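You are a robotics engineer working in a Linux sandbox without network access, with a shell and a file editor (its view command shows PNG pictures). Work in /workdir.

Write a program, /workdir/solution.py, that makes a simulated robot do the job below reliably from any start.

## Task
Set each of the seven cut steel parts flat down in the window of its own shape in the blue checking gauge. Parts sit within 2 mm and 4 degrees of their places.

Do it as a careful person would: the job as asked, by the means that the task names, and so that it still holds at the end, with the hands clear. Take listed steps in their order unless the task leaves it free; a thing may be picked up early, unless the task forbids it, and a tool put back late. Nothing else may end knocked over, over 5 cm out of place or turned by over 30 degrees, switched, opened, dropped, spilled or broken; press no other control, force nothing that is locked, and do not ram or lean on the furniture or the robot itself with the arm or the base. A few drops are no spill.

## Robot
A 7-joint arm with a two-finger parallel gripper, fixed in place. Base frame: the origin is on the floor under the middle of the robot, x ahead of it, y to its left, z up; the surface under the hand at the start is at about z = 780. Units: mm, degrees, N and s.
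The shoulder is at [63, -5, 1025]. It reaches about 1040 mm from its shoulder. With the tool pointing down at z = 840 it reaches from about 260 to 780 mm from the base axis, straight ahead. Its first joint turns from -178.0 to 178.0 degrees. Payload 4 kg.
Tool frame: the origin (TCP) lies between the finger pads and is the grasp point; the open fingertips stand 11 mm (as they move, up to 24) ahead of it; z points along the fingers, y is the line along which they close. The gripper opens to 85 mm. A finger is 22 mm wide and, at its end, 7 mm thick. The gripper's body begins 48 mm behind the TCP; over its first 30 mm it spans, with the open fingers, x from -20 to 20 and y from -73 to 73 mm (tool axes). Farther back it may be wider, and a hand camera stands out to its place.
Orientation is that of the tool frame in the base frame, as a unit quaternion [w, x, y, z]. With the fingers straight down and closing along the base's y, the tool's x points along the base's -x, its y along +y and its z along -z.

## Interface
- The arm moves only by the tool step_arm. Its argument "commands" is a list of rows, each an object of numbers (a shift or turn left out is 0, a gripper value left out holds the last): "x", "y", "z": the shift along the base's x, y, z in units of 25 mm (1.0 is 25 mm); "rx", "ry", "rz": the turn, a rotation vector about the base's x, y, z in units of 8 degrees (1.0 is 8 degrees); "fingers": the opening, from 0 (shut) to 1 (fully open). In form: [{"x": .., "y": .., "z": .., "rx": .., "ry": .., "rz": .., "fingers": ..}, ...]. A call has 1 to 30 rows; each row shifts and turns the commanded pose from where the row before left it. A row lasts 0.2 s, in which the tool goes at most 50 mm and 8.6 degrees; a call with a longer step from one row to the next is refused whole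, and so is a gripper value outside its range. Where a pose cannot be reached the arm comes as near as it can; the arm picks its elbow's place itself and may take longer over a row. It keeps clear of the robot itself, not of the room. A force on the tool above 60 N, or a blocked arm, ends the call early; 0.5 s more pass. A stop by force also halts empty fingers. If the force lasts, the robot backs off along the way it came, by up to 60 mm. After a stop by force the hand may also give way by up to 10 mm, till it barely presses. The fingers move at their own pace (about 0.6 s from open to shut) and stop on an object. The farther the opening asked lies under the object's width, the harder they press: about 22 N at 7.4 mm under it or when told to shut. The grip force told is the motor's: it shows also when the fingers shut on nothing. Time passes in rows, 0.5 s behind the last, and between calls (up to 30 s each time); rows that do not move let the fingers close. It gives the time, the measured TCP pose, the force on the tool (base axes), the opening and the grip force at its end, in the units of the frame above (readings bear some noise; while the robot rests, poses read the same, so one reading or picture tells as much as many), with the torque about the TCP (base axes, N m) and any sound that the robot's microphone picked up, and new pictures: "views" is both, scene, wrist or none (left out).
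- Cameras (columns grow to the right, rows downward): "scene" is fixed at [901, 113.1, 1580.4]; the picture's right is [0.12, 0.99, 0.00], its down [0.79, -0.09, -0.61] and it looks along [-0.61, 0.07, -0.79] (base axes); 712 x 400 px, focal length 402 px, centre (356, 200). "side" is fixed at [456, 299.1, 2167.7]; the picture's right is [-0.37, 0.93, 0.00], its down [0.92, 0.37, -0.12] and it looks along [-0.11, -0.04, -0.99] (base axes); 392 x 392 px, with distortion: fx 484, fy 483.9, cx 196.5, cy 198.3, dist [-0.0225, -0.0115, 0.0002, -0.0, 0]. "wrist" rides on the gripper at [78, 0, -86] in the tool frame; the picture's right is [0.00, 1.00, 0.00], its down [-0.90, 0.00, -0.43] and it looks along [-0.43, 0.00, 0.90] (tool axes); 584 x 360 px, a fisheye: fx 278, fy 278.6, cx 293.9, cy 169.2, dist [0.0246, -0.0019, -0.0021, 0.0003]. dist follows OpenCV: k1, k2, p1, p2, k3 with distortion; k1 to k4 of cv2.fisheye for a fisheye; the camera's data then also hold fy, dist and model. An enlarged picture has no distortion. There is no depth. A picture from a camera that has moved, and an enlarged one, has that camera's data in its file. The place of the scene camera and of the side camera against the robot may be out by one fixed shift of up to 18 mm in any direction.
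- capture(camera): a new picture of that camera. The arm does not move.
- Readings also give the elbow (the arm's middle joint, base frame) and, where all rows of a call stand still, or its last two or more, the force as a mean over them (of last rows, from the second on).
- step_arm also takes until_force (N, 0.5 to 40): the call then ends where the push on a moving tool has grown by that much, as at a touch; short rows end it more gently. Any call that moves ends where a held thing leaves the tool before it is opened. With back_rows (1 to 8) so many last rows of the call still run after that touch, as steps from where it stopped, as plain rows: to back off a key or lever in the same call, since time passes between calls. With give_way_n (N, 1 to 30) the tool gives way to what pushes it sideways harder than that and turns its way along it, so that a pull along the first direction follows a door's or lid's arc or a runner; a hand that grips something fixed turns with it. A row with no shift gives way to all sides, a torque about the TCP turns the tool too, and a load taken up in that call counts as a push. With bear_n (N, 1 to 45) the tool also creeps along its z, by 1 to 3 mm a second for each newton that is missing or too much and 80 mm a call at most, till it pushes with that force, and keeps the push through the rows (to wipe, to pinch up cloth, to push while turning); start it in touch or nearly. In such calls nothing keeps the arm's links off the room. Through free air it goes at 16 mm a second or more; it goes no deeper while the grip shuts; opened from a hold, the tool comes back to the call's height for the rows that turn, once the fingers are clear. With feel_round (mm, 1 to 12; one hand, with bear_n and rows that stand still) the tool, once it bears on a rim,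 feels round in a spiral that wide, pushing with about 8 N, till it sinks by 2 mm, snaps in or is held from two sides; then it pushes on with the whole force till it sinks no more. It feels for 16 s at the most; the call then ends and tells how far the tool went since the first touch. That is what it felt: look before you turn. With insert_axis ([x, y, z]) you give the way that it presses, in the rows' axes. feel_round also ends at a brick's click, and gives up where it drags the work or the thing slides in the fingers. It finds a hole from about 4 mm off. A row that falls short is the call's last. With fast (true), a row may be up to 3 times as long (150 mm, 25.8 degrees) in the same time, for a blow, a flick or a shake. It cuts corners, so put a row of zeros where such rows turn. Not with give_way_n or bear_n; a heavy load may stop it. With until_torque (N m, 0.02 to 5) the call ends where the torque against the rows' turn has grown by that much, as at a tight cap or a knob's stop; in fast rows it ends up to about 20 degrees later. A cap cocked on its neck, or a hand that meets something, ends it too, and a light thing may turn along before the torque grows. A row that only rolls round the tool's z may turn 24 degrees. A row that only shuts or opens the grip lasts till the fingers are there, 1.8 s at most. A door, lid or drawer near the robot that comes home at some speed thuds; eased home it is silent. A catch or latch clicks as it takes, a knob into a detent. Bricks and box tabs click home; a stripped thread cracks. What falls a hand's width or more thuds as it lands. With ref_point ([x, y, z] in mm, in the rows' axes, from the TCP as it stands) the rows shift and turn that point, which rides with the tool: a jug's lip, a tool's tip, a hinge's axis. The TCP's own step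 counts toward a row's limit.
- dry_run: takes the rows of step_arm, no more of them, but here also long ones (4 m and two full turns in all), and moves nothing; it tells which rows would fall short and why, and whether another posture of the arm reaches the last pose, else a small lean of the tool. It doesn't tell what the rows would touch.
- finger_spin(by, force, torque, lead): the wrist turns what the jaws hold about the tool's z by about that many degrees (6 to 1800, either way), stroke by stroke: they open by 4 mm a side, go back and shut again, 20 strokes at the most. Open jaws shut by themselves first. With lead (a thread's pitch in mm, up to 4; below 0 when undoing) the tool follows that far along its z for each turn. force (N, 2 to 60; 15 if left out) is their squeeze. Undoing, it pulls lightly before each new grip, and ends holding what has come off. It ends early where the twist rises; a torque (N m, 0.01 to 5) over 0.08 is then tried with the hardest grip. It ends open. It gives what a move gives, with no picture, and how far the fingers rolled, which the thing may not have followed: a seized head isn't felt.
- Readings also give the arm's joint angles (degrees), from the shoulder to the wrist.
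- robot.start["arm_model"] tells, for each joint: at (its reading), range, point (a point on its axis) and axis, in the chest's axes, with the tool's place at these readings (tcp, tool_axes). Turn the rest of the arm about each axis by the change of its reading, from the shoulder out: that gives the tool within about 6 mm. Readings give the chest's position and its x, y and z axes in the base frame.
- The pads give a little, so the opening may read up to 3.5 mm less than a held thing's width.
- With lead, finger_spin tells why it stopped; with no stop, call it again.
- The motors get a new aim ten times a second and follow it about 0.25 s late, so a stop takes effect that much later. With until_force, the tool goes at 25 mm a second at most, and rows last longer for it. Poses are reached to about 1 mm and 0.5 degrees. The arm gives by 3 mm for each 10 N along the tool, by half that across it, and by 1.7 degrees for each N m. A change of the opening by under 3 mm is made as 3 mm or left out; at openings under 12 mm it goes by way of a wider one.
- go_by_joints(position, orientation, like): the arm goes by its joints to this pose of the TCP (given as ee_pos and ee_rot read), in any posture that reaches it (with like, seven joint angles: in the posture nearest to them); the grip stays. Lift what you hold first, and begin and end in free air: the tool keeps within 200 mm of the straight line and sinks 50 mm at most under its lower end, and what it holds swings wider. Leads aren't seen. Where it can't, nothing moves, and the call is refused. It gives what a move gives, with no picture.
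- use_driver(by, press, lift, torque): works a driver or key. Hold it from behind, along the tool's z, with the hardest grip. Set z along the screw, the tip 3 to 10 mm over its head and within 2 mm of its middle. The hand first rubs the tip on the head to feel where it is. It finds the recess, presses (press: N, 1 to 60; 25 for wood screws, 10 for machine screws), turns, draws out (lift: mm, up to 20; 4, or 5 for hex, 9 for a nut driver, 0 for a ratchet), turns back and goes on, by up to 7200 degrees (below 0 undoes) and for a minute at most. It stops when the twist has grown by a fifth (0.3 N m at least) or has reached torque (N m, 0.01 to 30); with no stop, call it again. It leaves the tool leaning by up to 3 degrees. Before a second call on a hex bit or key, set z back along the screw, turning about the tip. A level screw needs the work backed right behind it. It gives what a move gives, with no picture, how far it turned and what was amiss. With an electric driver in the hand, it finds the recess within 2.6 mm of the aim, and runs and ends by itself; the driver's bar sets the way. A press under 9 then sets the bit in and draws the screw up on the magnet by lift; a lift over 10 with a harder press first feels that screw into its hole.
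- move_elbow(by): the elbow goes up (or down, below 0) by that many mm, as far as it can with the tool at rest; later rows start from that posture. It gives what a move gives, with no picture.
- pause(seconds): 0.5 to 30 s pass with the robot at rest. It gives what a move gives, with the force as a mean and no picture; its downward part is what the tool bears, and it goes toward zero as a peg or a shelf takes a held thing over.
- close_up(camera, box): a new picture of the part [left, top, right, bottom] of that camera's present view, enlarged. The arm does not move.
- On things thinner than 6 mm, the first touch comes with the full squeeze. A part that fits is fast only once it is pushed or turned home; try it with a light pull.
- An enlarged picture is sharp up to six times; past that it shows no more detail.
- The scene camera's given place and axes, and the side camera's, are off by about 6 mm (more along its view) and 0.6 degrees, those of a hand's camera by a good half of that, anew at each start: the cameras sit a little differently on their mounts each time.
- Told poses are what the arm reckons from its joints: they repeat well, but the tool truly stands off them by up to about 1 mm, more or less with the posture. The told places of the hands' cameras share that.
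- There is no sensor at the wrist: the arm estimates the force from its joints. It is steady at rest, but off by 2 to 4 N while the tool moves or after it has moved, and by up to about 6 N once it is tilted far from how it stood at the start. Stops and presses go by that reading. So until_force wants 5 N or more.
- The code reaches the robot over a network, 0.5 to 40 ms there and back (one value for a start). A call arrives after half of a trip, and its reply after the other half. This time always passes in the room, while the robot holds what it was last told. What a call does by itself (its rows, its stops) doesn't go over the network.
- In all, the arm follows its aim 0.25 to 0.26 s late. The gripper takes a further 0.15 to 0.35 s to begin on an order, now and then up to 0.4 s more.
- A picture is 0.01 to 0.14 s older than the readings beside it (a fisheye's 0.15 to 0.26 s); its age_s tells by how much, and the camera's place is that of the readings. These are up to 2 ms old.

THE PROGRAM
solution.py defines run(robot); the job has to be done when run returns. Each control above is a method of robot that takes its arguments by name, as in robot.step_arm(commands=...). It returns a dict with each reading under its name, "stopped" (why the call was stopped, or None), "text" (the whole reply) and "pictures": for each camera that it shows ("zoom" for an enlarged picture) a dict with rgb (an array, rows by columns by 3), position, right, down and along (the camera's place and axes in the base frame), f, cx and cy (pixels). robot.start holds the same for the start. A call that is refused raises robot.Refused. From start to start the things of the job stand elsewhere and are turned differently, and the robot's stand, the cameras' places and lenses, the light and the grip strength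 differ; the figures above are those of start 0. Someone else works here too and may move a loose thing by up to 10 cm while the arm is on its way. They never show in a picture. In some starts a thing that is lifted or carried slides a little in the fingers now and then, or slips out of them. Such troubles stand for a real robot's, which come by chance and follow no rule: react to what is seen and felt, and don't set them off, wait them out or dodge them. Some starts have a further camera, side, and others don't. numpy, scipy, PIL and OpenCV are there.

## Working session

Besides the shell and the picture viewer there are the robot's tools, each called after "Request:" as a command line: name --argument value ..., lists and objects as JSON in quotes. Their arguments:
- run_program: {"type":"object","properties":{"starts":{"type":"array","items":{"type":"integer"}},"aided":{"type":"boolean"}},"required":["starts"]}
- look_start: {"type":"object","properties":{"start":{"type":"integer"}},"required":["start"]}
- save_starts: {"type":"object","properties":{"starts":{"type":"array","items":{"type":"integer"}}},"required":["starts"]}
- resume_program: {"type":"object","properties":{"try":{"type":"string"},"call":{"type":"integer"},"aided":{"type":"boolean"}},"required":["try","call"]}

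Start 0 reads:
clock: 0.0
ee_pos: [352.3, 253.9, 1122.1]
ee_rot: [0.0, 0.0, 1.0, 0.0]
wrist_force: [0.0, 0.0, 0.0]
ft_torque: [0.0, 0.0, 0.0]
width: 85.1
grasp_force: 0.0
joint angles: [31.9, 10.4, -11.1, 81.1, 2.0, 88.7, 137.1]
elbow: [126.9, 34.8, 1439.1]
chest position: [-0.1, 0.0, 1024.9]
chest axes: [[1.0, 0.0004, 0.0], [-0.0004, 1.0, 0.0], [0.0, 0.0, 1.0]]
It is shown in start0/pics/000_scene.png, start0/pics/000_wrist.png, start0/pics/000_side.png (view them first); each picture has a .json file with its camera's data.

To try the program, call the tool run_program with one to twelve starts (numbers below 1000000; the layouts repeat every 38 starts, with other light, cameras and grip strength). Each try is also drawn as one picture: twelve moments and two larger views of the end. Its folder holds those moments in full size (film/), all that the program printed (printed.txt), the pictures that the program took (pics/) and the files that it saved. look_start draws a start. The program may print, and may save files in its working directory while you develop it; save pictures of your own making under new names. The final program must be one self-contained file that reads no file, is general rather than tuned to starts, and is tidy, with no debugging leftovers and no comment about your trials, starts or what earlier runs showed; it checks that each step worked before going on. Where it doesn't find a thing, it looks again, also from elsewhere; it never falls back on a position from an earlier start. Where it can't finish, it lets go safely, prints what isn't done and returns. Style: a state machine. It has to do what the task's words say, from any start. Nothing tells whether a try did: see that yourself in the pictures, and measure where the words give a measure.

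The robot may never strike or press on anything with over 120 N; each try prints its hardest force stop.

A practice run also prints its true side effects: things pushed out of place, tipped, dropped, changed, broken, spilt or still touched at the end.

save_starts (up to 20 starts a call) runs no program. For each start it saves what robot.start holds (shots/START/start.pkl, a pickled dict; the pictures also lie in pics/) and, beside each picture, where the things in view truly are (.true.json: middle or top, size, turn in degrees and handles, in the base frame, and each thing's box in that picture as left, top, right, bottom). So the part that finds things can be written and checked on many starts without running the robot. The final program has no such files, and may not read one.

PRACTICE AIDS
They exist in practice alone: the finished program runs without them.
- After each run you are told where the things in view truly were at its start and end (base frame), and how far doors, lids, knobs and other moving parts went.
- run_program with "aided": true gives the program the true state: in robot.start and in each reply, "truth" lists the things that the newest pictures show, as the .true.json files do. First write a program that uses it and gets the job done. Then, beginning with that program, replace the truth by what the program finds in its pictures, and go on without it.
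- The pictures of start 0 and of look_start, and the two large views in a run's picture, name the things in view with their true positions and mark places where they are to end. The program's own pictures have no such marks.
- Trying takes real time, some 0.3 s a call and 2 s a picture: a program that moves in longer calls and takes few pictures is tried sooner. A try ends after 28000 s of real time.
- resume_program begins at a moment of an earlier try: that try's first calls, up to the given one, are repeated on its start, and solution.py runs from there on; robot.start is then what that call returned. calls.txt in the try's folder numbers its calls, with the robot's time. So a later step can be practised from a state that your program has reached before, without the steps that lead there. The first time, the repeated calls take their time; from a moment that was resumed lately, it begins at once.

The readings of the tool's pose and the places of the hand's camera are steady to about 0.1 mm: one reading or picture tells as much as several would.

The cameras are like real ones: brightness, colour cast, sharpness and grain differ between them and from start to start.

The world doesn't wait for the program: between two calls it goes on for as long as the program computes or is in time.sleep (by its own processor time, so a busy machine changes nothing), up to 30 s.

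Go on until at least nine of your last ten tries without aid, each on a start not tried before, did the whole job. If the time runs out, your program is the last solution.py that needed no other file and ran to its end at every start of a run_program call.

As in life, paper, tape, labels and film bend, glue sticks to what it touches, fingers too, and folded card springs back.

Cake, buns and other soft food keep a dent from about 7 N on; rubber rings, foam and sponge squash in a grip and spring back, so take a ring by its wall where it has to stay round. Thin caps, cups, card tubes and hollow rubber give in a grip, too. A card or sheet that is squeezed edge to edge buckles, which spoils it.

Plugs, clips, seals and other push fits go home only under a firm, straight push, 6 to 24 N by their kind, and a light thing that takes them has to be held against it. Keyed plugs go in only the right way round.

```bash
cd /workdir; ls -laR . | head -50; cat start0/pics/*.json; nproc; free -g; python3 -c "import cv2, scipy, numpy, sys; print(cv2.__version__, scipy.__version__, numpy.__version__, sys.version)"
```

```text
.:
total 16
drwxr-xr-x  4 agent agent 4096 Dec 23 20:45 .
drwxr-xr-x 22 root  root  4096 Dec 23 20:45 ..
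drwxr-xr-x  2 agent agent 4096 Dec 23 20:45 pics
drwxr-xr-x  3 agent agent 4096 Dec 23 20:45 start0

./pics:
total 8
drwxr-xr-x 2 agent agent 4096 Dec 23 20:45 .
drwxr-xr-x 4 agent agent 4096 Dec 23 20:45 ..

./start0:
total 12
drwxr-xr-x 3 agent agent 4096 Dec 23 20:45 .
drwxr-xr-x 4 agent agent 4096 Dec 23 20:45 ..
drwxr-xr-x 2 agent agent 4096 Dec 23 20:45 pics

./start0/pics:
total 1024
drwxr-xr-x 2 agent agent   4096 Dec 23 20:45 .
drwxr-xr-x 3 agent agent   4096 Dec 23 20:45 ..
-rw-r--r-- 1 agent agent    194 Jan  1  1970 000_scene.json
-rw-r--r-- 1 agent agent 467971 Jan  1  1970 000_scene.png
-rw-r--r-- 1 agent agent    273 Jan  1  1970 000_side.json
-rw-r--r-- 1 agent agent 224288 Jan  1  1970 000_side.png
-rw-r--r-- 1 agent agent    268 Jan  1  1970 000_wrist.json
-rw-r--r-- 1 agent agent 327818 Jan  1  1970 000_wrist.png
{"position": [901.0, 113.1, 1580.4], "right": [0.1171, 0.9931, 0.0], "down": [0.7851, -0.0926, -0.6124], "along": [-0.6082, 0.0717, -0.7905], "f": 402.2, "cx": 356.0, "cy": 200.0, "age_s": 0.04}{"position": [456.0, 299.1, 2167.7], "right": [-0.3691, 0.9294, 0.0], "down": [0.9226, 0.3664, -0.1206], "along": [-0.1121, -0.0445, -0.9927], "f": 484.0, "cx": 196.5, "cy": 198.3, "fy": 483.9, "dist": [-0.0225, -0.0115, 0.0002, -0.0, 0], "model": "radial", "age_s": 0.034}{"position": [275.1, 253.0, 1208.4], "right": [-0.0002, 1.0, 0.0004], "down": [0.9032, -0.0, 0.4292], "along": [0.4292, 0.0005, -0.9032], "f": 278.0, "cx": 293.9, "cy": 169.2, "fy": 278.6, "dist": [0.0246, -0.0019, -0.0021, 0.0003], "model": "fisheye", "age_s": 0.208}2
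               total        used        free      shared  buff/cache   available
Mem:               3           0           3           0           0           3
Swap:              0           0           0
4.12.0 1.16.1 2.3.5 3.13.15 (main, Aug  5 2026, 12:25:43) [GCC 15.3.0]
```

View /workdir/start0/pics/000_scene.png

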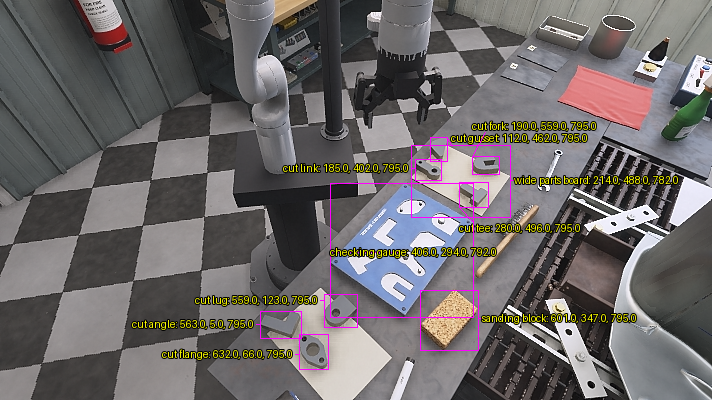

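View /workdir/start0/pics/000_wrist.png

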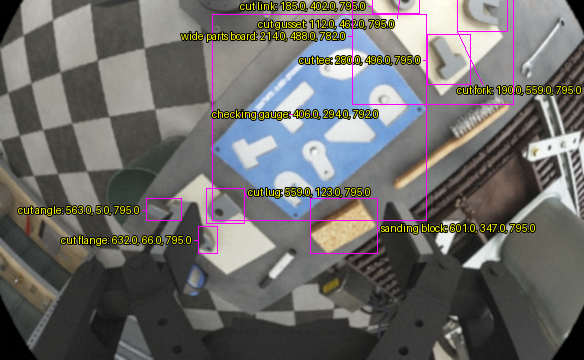

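View /workdir/start0/pics/000_side.png

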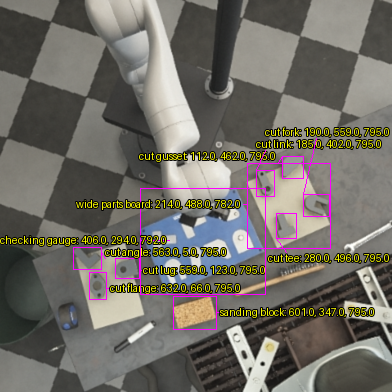

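Request:
save_starts --starts '[0,1,2,3,4,5,6,7,8,9,10,11,12,13,14,15,16,17,18,19]'

```text
shots/0: start.pkl, pics/000_scene.true.json, pics/000_wrist.true.json, pics/000_side.true.json
shots/1: start.pkl, pics/000_scene.true.json, pics/000_wrist.true.json, pics/000_side.true.json
shots/2: start.pkl, pics/000_scene.true.json, pics/000_wrist.true.json, pics/000_side.true.json
shots/3: start.pkl, pics/000_scene.true.json, pics/000_wrist.true.json, pics/000_side.true.json
shots/4: start.pkl, pics/000_scene.true.json, pics/000_wrist.true.json, pics/000_side.true.json
shots/5: start.pkl, pics/000_scene.true.json, pics/000_wrist.true.json, pics/000_side.true.json
shots/6: start.pkl, pics/000_scene.true.json, pics/000_wrist.true.json, pics/000_side.true.json
shots/7: start.pkl, pics/000_scene.true.json, pics/000_wrist.true.json, pics/000_side.true.json
shots/8: start.pkl, pics/000_scene.true.json, pics/000_wrist.true.json, pics/000_side.true.json
shots/9: start.pkl, pics/000_scene.true.json, pics/000_wrist.true.json, pics/000_side.true.json
shots/10: start.pkl, pics/000_scene.true.json, pics/000_wrist.true.json, pics/000_side.true.json
shots/11: start.pkl, pics/000_scene.true.json, pics/000_wrist.true.json, pics/000_side.true.json
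shots/12: start.pkl, pics/000_scene.true.json, pics/000_wrist.true.json, pics/000_side.true.json
shots/13: start.pkl, pics/000_scene.true.json, pics/000_wrist.true.json, pics/000_side.true.json
shots/14: start.pkl, pics/000_scene.true.json, pics/000_wrist.true.json, pics/000_side.true.json
shots/15: start.pkl, pics/000_scene.true.json, pics/000_wrist.true.json, pics/000_side.true.json
shots/16: start.pkl, pics/000_scene.true.json, pics/000_wrist.true.json, pics/000_side.true.json
shots/17: start.pkl, pics/000_scene.true.json, pics/000_wrist.true.json, pics/000_side.true.json
shots/18: start.pkl, pics/000_scene.true.json, pics/000_wrist.true.json, pics/000_side.true.json
shots/19: start.pkl, pics/000_scene.true.json, pics/000_wrist.true.json, pics/000_side.true.json
```

Request:
look_start --start 1

```text
clock: 0.0
ee_pos: [317.8, 326.3, 1095.0]
ee_rot: [-0.001, -0.001, 1.0, 0.0]
wrist_force: [0.0, 0.0, 0.0]
ft_torque: [0.0, 0.0, 0.0]
width: 85.3
grasp_force: 0.0
joint angles: [51.5, 14.2, 0.0, 80.9, 0.0, 84.9, 128.6]
elbow: [127.9, 76.8, 1433.1]
chest position: [0.1, 0.0, 1025.0]
chest axes: [[1.0, 0.0004, 0.0], [-0.0004, 1.0, 0.0], [0.0, 0.0, 1.0]]
pictures: runs/002_start1/pics/000_scene.png, runs/002_start1/pics/000_wrist.png, runs/002_start1/pics/000_side.png
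```

```bash
cd /workdir; cat shots/0/pics/000_scene.true.json; echo; cat shots/1/pics/000_scene.true.json; echo; python3 -c "
import pickle
d=pickle.load(open('shots/0/start.pkl','rb'))
for k,v in d.items():
    if k!='pictures': print(k, repr(v))
for k,v in d['pictures'].items():
    print(k, {a:(b if a!='rgb' else b.shape) for a,b in v.items()})
"
```

```text
{"time_s": 0.0, "things": [{"name": "cut lug", "centre": [559.0, 123.0, 795.0], "size": [46.0, 61.0, 20.0], "yaw": -143.0, "tilt": 0, "foot_top_z": [785.0, 805.0], "box": [324, 294, 357, 327]}, {"name": "cut gusset", "centre": [112.0, 462.0, 795.0], "size": [60.0, 60.0, 20.0], "yaw": 20.0, "tilt": 0, "foot_top_z": [785.0, 805.0], "box": [430, 137, 447, 161]}, {"name": "cut angle", "centre": [563.0, 5.0, 795.0], "size": [46.0, 68.0, 20.0], "yaw": 154.0, "tilt": 0, "foot_top_z": [785.0, 805.0], "box": [260, 311, 301, 338]}, {"name": "cut tee", "centre": [280.0, 496.0, 795.0], "size": [50.0, 64.0, 20.0], "yaw": -50.0, "tilt": 0, "foot_top_z": [785.0, 805.0], "box": [459, 182, 488, 207]}, {"name": "cut flange", "centre": [632.0, 66.0, 795.0], "size": [42.0, 76.0, 20.0], "yaw": 124.0, "tilt": 0, "foot_top_z": [785.0, 805.0], "box": [299, 334, 328, 369]}, {"name": "cut link", "centre": [185.0, 402.0, 795.0], "size": [36.0, 76.0, 20.0], "yaw": 132.0, "tilt": 0, "foot_top_z": [785.0, 805.0], "box": [415, 159, 441, 180]}, {"name": "cut fork", "centre": [190.0, 559.0, 795.0], "size": [46.0, 64.0, 20.0], "yaw": 0.0, "tilt": 0, "foot_top_z": [785.0, 805.0], "box": [472, 156, 499, 174]}, {"name": "checking gauge", "centre": [406.0, 294.0, 792.0], "size": [300.0, 200.0, 24.0], "yaw": -45.0, "tilt": 0, "foot_top_z": [780.0, 804.0], "box": [330, 183, 473, 317]}, {"name": "sanding block", "centre": [601.0, 347.0, 795.0], "size":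 [110.0, 62.0, 30.0], "yaw": -53.0, "tilt": 0, "foot_top_z": [780.0, 810.0], "box": [420, 290, 478, 350]}, {"name": "wide parts board", "centre": [214.0, 488.0, 782.0], "size": [170.0, 210.0, 5.0], "yaw": -45.0, "tilt": 0, "foot_top_z": [780.0, 785.0], "box": [411, 145, 510, 217]}]}
{"time_s": 0.0, "things": [{"name": "cut lug", "centre": [594.0, 172.0, 795.0], "size": [46.0, 61.0, 20.0], "yaw": -125.0, "tilt": 0, "foot_top_z": [785.0, 805.0], "box": [234, 249, 271, 284]}, {"name": "cut gusset", "centre": [204.0, 565.0, 795.0], "size": [60.0, 60.0, 20.0], "yaw": 92.0, "tilt": 0, "foot_top_z": [785.0, 805.0], "box": [456, 149, 483, 173]}, {"name": "cut angle", "centre": [733.0, 306.0, 795.0], "size": [46.0, 68.0, 20.0], "yaw": -34.0, "tilt": 0, "foot_top_z": [785.0, 805.0], "box": [275, 325, 323, 365]}, {"name": "cut tee", "centre": [367.0, 615.0, 795.0], "size": [50.0, 64.0, 20.0], "yaw": -47.0, "tilt": 0, "foot_top_z": [785.0, 805.0], "box": [477, 200, 512, 231]}, {"name": "cut flange", "centre": [749.0, 189.0, 795.0], "size": [42.0, 76.0, 20.0], "yaw": -130.0, "tilt": 0, "foot_top_z": [785.0, 805.0], "box": [204, 327, 249, 364]}, {"name": "cut link", "centre": [299.0, 536.0, 795.0], "size": [36.0, 76.0, 20.0], "yaw": 128.0, "tilt": 0, "foot_top_z": [785.0, 805.0], "box": [442, 173, 469, 201]}, {"name": "cut fork", "centre": [305.0, 671.0, 795.0], "size": [46.0, 64.0, 20.0], "yaw": -34.0, "tilt": 0, "foot_top_z": [785.0, 805.0], "box": [503, 184, 538, 213]}, {"name": "checking gauge", "centre": [512.0, 400.0, 792.0], "size": [300.0, 200.0, 24.0], "yaw": -45.0, "tilt": 0, "foot_top_z": [780.0, 804.0], "box": [284, 191, 471, 334]}, {"name": "wide parts board", "centre": [301.0, 604.0, 782.0], "size": [170.0, 210.0, 5.0], "yaw": -42.0, "tilt": 0, "foot_top_z": [780.0, 785.0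], "box": [424, 156, 549, 244]}]}
stopped None
text 'clock: 0.0\nee_pos: [352.3, 253.9, 1122.1]\nee_rot: [0.0, 0.0, 1.0, 0.0]\nwrist_force: [0.0, 0.0, 0.0]\nft_torque: [0.0, 0.0, 0.0]\nwidth: 85.1\ngrasp_force: 0.0\njoint angles: [31.9, 10.4, -11.1, 81.1, 2.0, 88.7, 137.1]\nelbow: [126.9, 34.8, 1439.1]\nchest position: [-0.1, 0.0, 1024.9]\nchest axes: [[1.0, 0.0004, 0.0], [-0.0004, 1.0, 0.0], [0.0, 0.0, 1.0]]'
clock 0.0
ee_pos [352.3, 253.9, 1122.1]
ee_rot [0.0, 0.0, 1.0, 0.0]
wrist_force [0.0, 0.0, 0.0]
ft_torque [0.0, 0.0, 0.0]
width 85.1
grasp_force 0.0
joint angles [31.9, 10.4, -11.1, 81.1, 2.0, 88.7, 137.1]
elbow [126.9, 34.8, 1439.1]
chest position [-0.1, 0.0, 1024.9]
chest axes [[1.0, 0.0004, 0.0], [-0.0004, 1.0, 0.0], [0.0, 0.0, 1.0]]
arm_model {'at': [31.92, 10.44, -11.07, 81.11, 1.98, 88.67, 137.15], 'range': [[-175.0, 175.0], [-126.0, 126.0], [-175.0, 175.0], [2.0, 145.0], [-175.0, 175.0], [-117.0, 117.0], [-175.0, 175.0]], 'point': [[60.0, 0.0, -128.4], [62.8, -4.6, 0.0], [98.6, 10.2, 206.9], [126.6, 35.0, 414.0], [275.0, 181.4, 409.3], [352.5, 253.6, 406.8], [352.3, 253.7, 239.3]], 'axis': [[0.0, 0.0, 1.0], [-0.5287, 0.8488, 0.0], [-0.1538, -0.0958, -0.9835], [-0.6791, 0.7332, 0.0348], [-0.7329, -0.68, 0.0237], [-0.6802, 0.7331, 0.0002], [0.0004, 0.0002, 1.0]], 'slides': [False, False, False, False, False, False, False], 'tcp': [352.3, 253.6, 97.3], 'tool_axes': [[-1.0, -0.0001, 0.0004], [-0.0001, 1.0, -0.0002], [-0.0004, -0.0002, -1.0]]}
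scene {'position': array([ 901. ,  113.1, 1580.4]), 'right': array([0.1171, 0.9931, 0.    ]), 'down': array([ 0.7851, -0.0926, -0.6124]), 'along': array([-0.6082,  0.0717, -0.7905]), 'f': 402.2, 'cx': 356.0, 'cy': 200.0, 'age_s': 0.04, 'rgb': (400, 712, 3)}
wrist {'position': array([ 275.1,  253. , 1208.4]), 'right': array([-2.e-04,  1.e+00,  4.e-04]), 'down': array([ 0.9032, -0.    ,  0.4292]), 'along': array([ 4.292e-01,  5.000e-04, -9.032e-01]), 'f': 278.0, 'cx': 293.9, 'cy': 169.2, 'fy': 278.6, 'dist': array([ 0.0246, -0.0019, -0.0021,  0.0003]), 'model': 'fisheye', 'age_s': 0.208, 'rgb': (360, 584, 3)}
side {'position': array([ 456. ,  299.1, 2167.7]), 'right': array([-0.3691,  0.9294,  0.    ]), 'down': array([ 0.9226,  0.3664, -0.1206]), 'along': array([-0.1121, -0.0445, -0.9927]), 'f': 484.0, 'cx': 196.5, 'cy': 198.3, 'fy': 483.9, 'dist': array([-0.0225, -0.0115,  0.0002, -0.    ,  0.    ]), 'model': 'radial', 'age_s': 0.034, 'rgb': (392, 392, 3)}
```

Request:
save_starts --starts '[20,21,22,23,24,25,26,27,28,29,30,31,32,33,34,35,36,37]'

```text
shots/20: start.pkl, pics/000_scene.true.json, pics/000_wrist.true.json, pics/000_side.true.json
shots/21: start.pkl, pics/000_scene.true.json, pics/000_wrist.true.json, pics/000_side.true.json
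shots/22: start.pkl, pics/000_scene.true.json, pics/000_wrist.true.json, pics/000_side.true.json
shots/23: start.pkl, pics/000_scene.true.json, pics/000_wrist.true.json, pics/000_side.true.json
shots/24: start.pkl, pics/000_scene.true.json, pics/000_wrist.true.json, pics/000_side.true.json
shots/25: start.pkl, pics/000_scene.true.json, pics/000_wrist.true.json, pics/000_side.true.json
shots/26: start.pkl, pics/000_scene.true.json, pics/000_wrist.true.json, pics/000_side.true.json
shots/27: start.pkl, pics/000_scene.true.json, pics/000_wrist.true.json, pics/000_side.true.json
shots/28: start.pkl, pics/000_scene.true.json, pics/000_wrist.true.json, pics/000_side.true.json
shots/29: start.pkl, pics/000_scene.true.json, pics/000_wrist.true.json, pics/000_side.true.json
shots/30: start.pkl, pics/000_scene.true.json, pics/000_wrist.true.json, pics/000_side.true.json
shots/31: start.pkl, pics/000_scene.true.json, pics/000_wrist.true.json, pics/000_side.true.json
shots/32: start.pkl, pics/000_scene.true.json, pics/000_wrist.true.json, pics/000_side.true.json
shots/33: start.pkl, pics/000_scene.true.json, pics/000_wrist.true.json, pics/000_side.true.json
shots/34: start.pkl, pics/000_scene.true.json, pics/000_wrist.true.json, pics/000_side.true.json
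shots/35: start.pkl, pics/000_scene.true.json, pics/000_wrist.true.json, pics/000_side.true.json
shots/36: start.pkl, pics/000_scene.true.json, pics/000_wrist.true.json, pics/000_side.true.json
shots/37: start.pkl, pics/000_scene.true.json, pics/000_wrist.true.json, pics/000_side.true.json
```

```bash
cd /workdir; mkdir -p v; cat > sheet.py <<'E'
import pickle, numpy as np, cv2, sys
def sheet(ids, cam, name, cols=3):
    ims=[]
    for i in ids:
        d=pickle.load(open(f'shots/{i}/start.pkl','rb'))
        im=d['pictures'][cam]['rgb'].copy()
        cv2.putText(im,str(i),(5,20),0,0.7,(255,255,0),2)
        ims.append(im)
    h=max(i.shape[0] for i in ims); w=max(i.shape[1] for i in ims)
    rows=(len(ims)+cols-1)//cols
    S=np.zeros((rows*h,cols*w,3),np.uint8)
    for k,im in enumerate(ims):
        S[(k//cols)*h:(k//cols)*h+im.shape[0],(k%cols)*w:(k%cols)*w+im.shape[1]]=im
    cv2.imwrite(name,S[...,::-1])
sheet(range(0,12),'wrist','v/w0.png')
sheet(range(0,12),'scene','v/s0.png')
sheet(range(12,24),'scene','v/s1.png')
sheet(range(24,38),'wrist','v/w2.png')
E
python3 sheet.py; python3 -c "
import json,pickle
for i in range(38):
    d=pickle.load(open(f'shots/{i}/start.pkl','rb'))
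    T={}
    for c in d['pictures']:
        for t in json.load(open(f'shots/{i}/pics/000_{c}.true.json'))['things']: T[t['name']]=t
    g=T['checking gauge']
    w=d['pictures']['wrist']
    print(i,d['ee_pos'],list(d['pictures']),w['f'],w['rgb'].shape,'G',g['centre'],g['yaw'],g['size'],[ (n,t['centre'],t['yaw']) for n,t in T.items() if not n.startswith('cut') and n!='checking gauge'])
"
```

```text
0 [352.3, 253.9, 1122.1] ['scene', 'wrist', 'side'] 278.0 (360, 584, 3) G [406.0, 294.0, 792.0] -45.0 [300.0, 200.0, 24.0] [('sanding block', [601.0, 347.0, 795.0], -53.0), ('wide parts board', [214.0, 488.0, 782.0], -45.0)]
1 [317.8, 326.3, 1095.0] ['scene', 'wrist', 'side'] 278.0 (360, 584, 3) G [512.0, 400.0, 792.0] -45.0 [300.0, 200.0, 24.0] [('wide parts board', [301.0, 604.0, 782.0], -42.0)]
2 [213.1, 407.3, 1075.2] ['scene', 'wrist', 'side'] 278.0 (360, 584, 3) G [477.0, 364.0, 792.0] -45.0 [300.0, 200.0, 24.0] [('wide parts board', [263.0, 564.0, 782.0], -51.0), ('wire brush', [491.0, 605.0, 794.0], 128.0)]
3 [458.5, -22.6, 1038.5] ['scene', 'wrist', 'side'] 278.0 (360, 584, 3) G [371.0, 329.0, 792.0] -45.0 [300.0, 200.0, 24.0] [('narrow parts board', [577.0, 138.0, 782.0], -37.0), ('tape measure', [704.0, 60.0, 813.0], 35.0), ('marker pen', [689.0, 251.0, 789.0], -33.0)]
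4 [259.1, 379.7, 1048.7] ['scene', 'wrist', 'side'] 278.0 (360, 584, 3) G [442.0, 258.0, 792.0] -45.0 [300.0, 200.0, 24.0] [('wide parts board', [258.0, 454.0, 782.0], -54.0), ('wire brush', [455.0, 499.0, 794.0], 128.0), ('spanner', [255.0, 707.0, 784.0], -39.0)]
5 [198.8, 414.7, 1026.9] ['scene', 'wrist', 'side'] 278.0 (360, 584, 3) G [442.0, 258.0, 792.0] -45.0 [300.0, 200.0, 24.0] [('wide parts board', [235.0, 446.0, 782.0], -49.0), ('wire brush', [455.0, 499.0, 794.0], 128.0), ('spanner', [255.0, 707.0, 784.0], -39.0)]
6 [225.3, 301.1, 1119.6] ['scene', 'wrist', 'side'] 278.0 (360, 584, 3) G [406.0, 364.0, 792.0] -45.0 [300.0, 200.0, 24.0] [('wide parts board', [232.0, 552.0, 782.0], -47.0)]Traceback (most recent call last):
  File "<string>", line 8, in <module>
    g=T['checking gauge']
      ~^^^^^^^^^^^^^^^^^^
KeyError: 'checking gauge'
```

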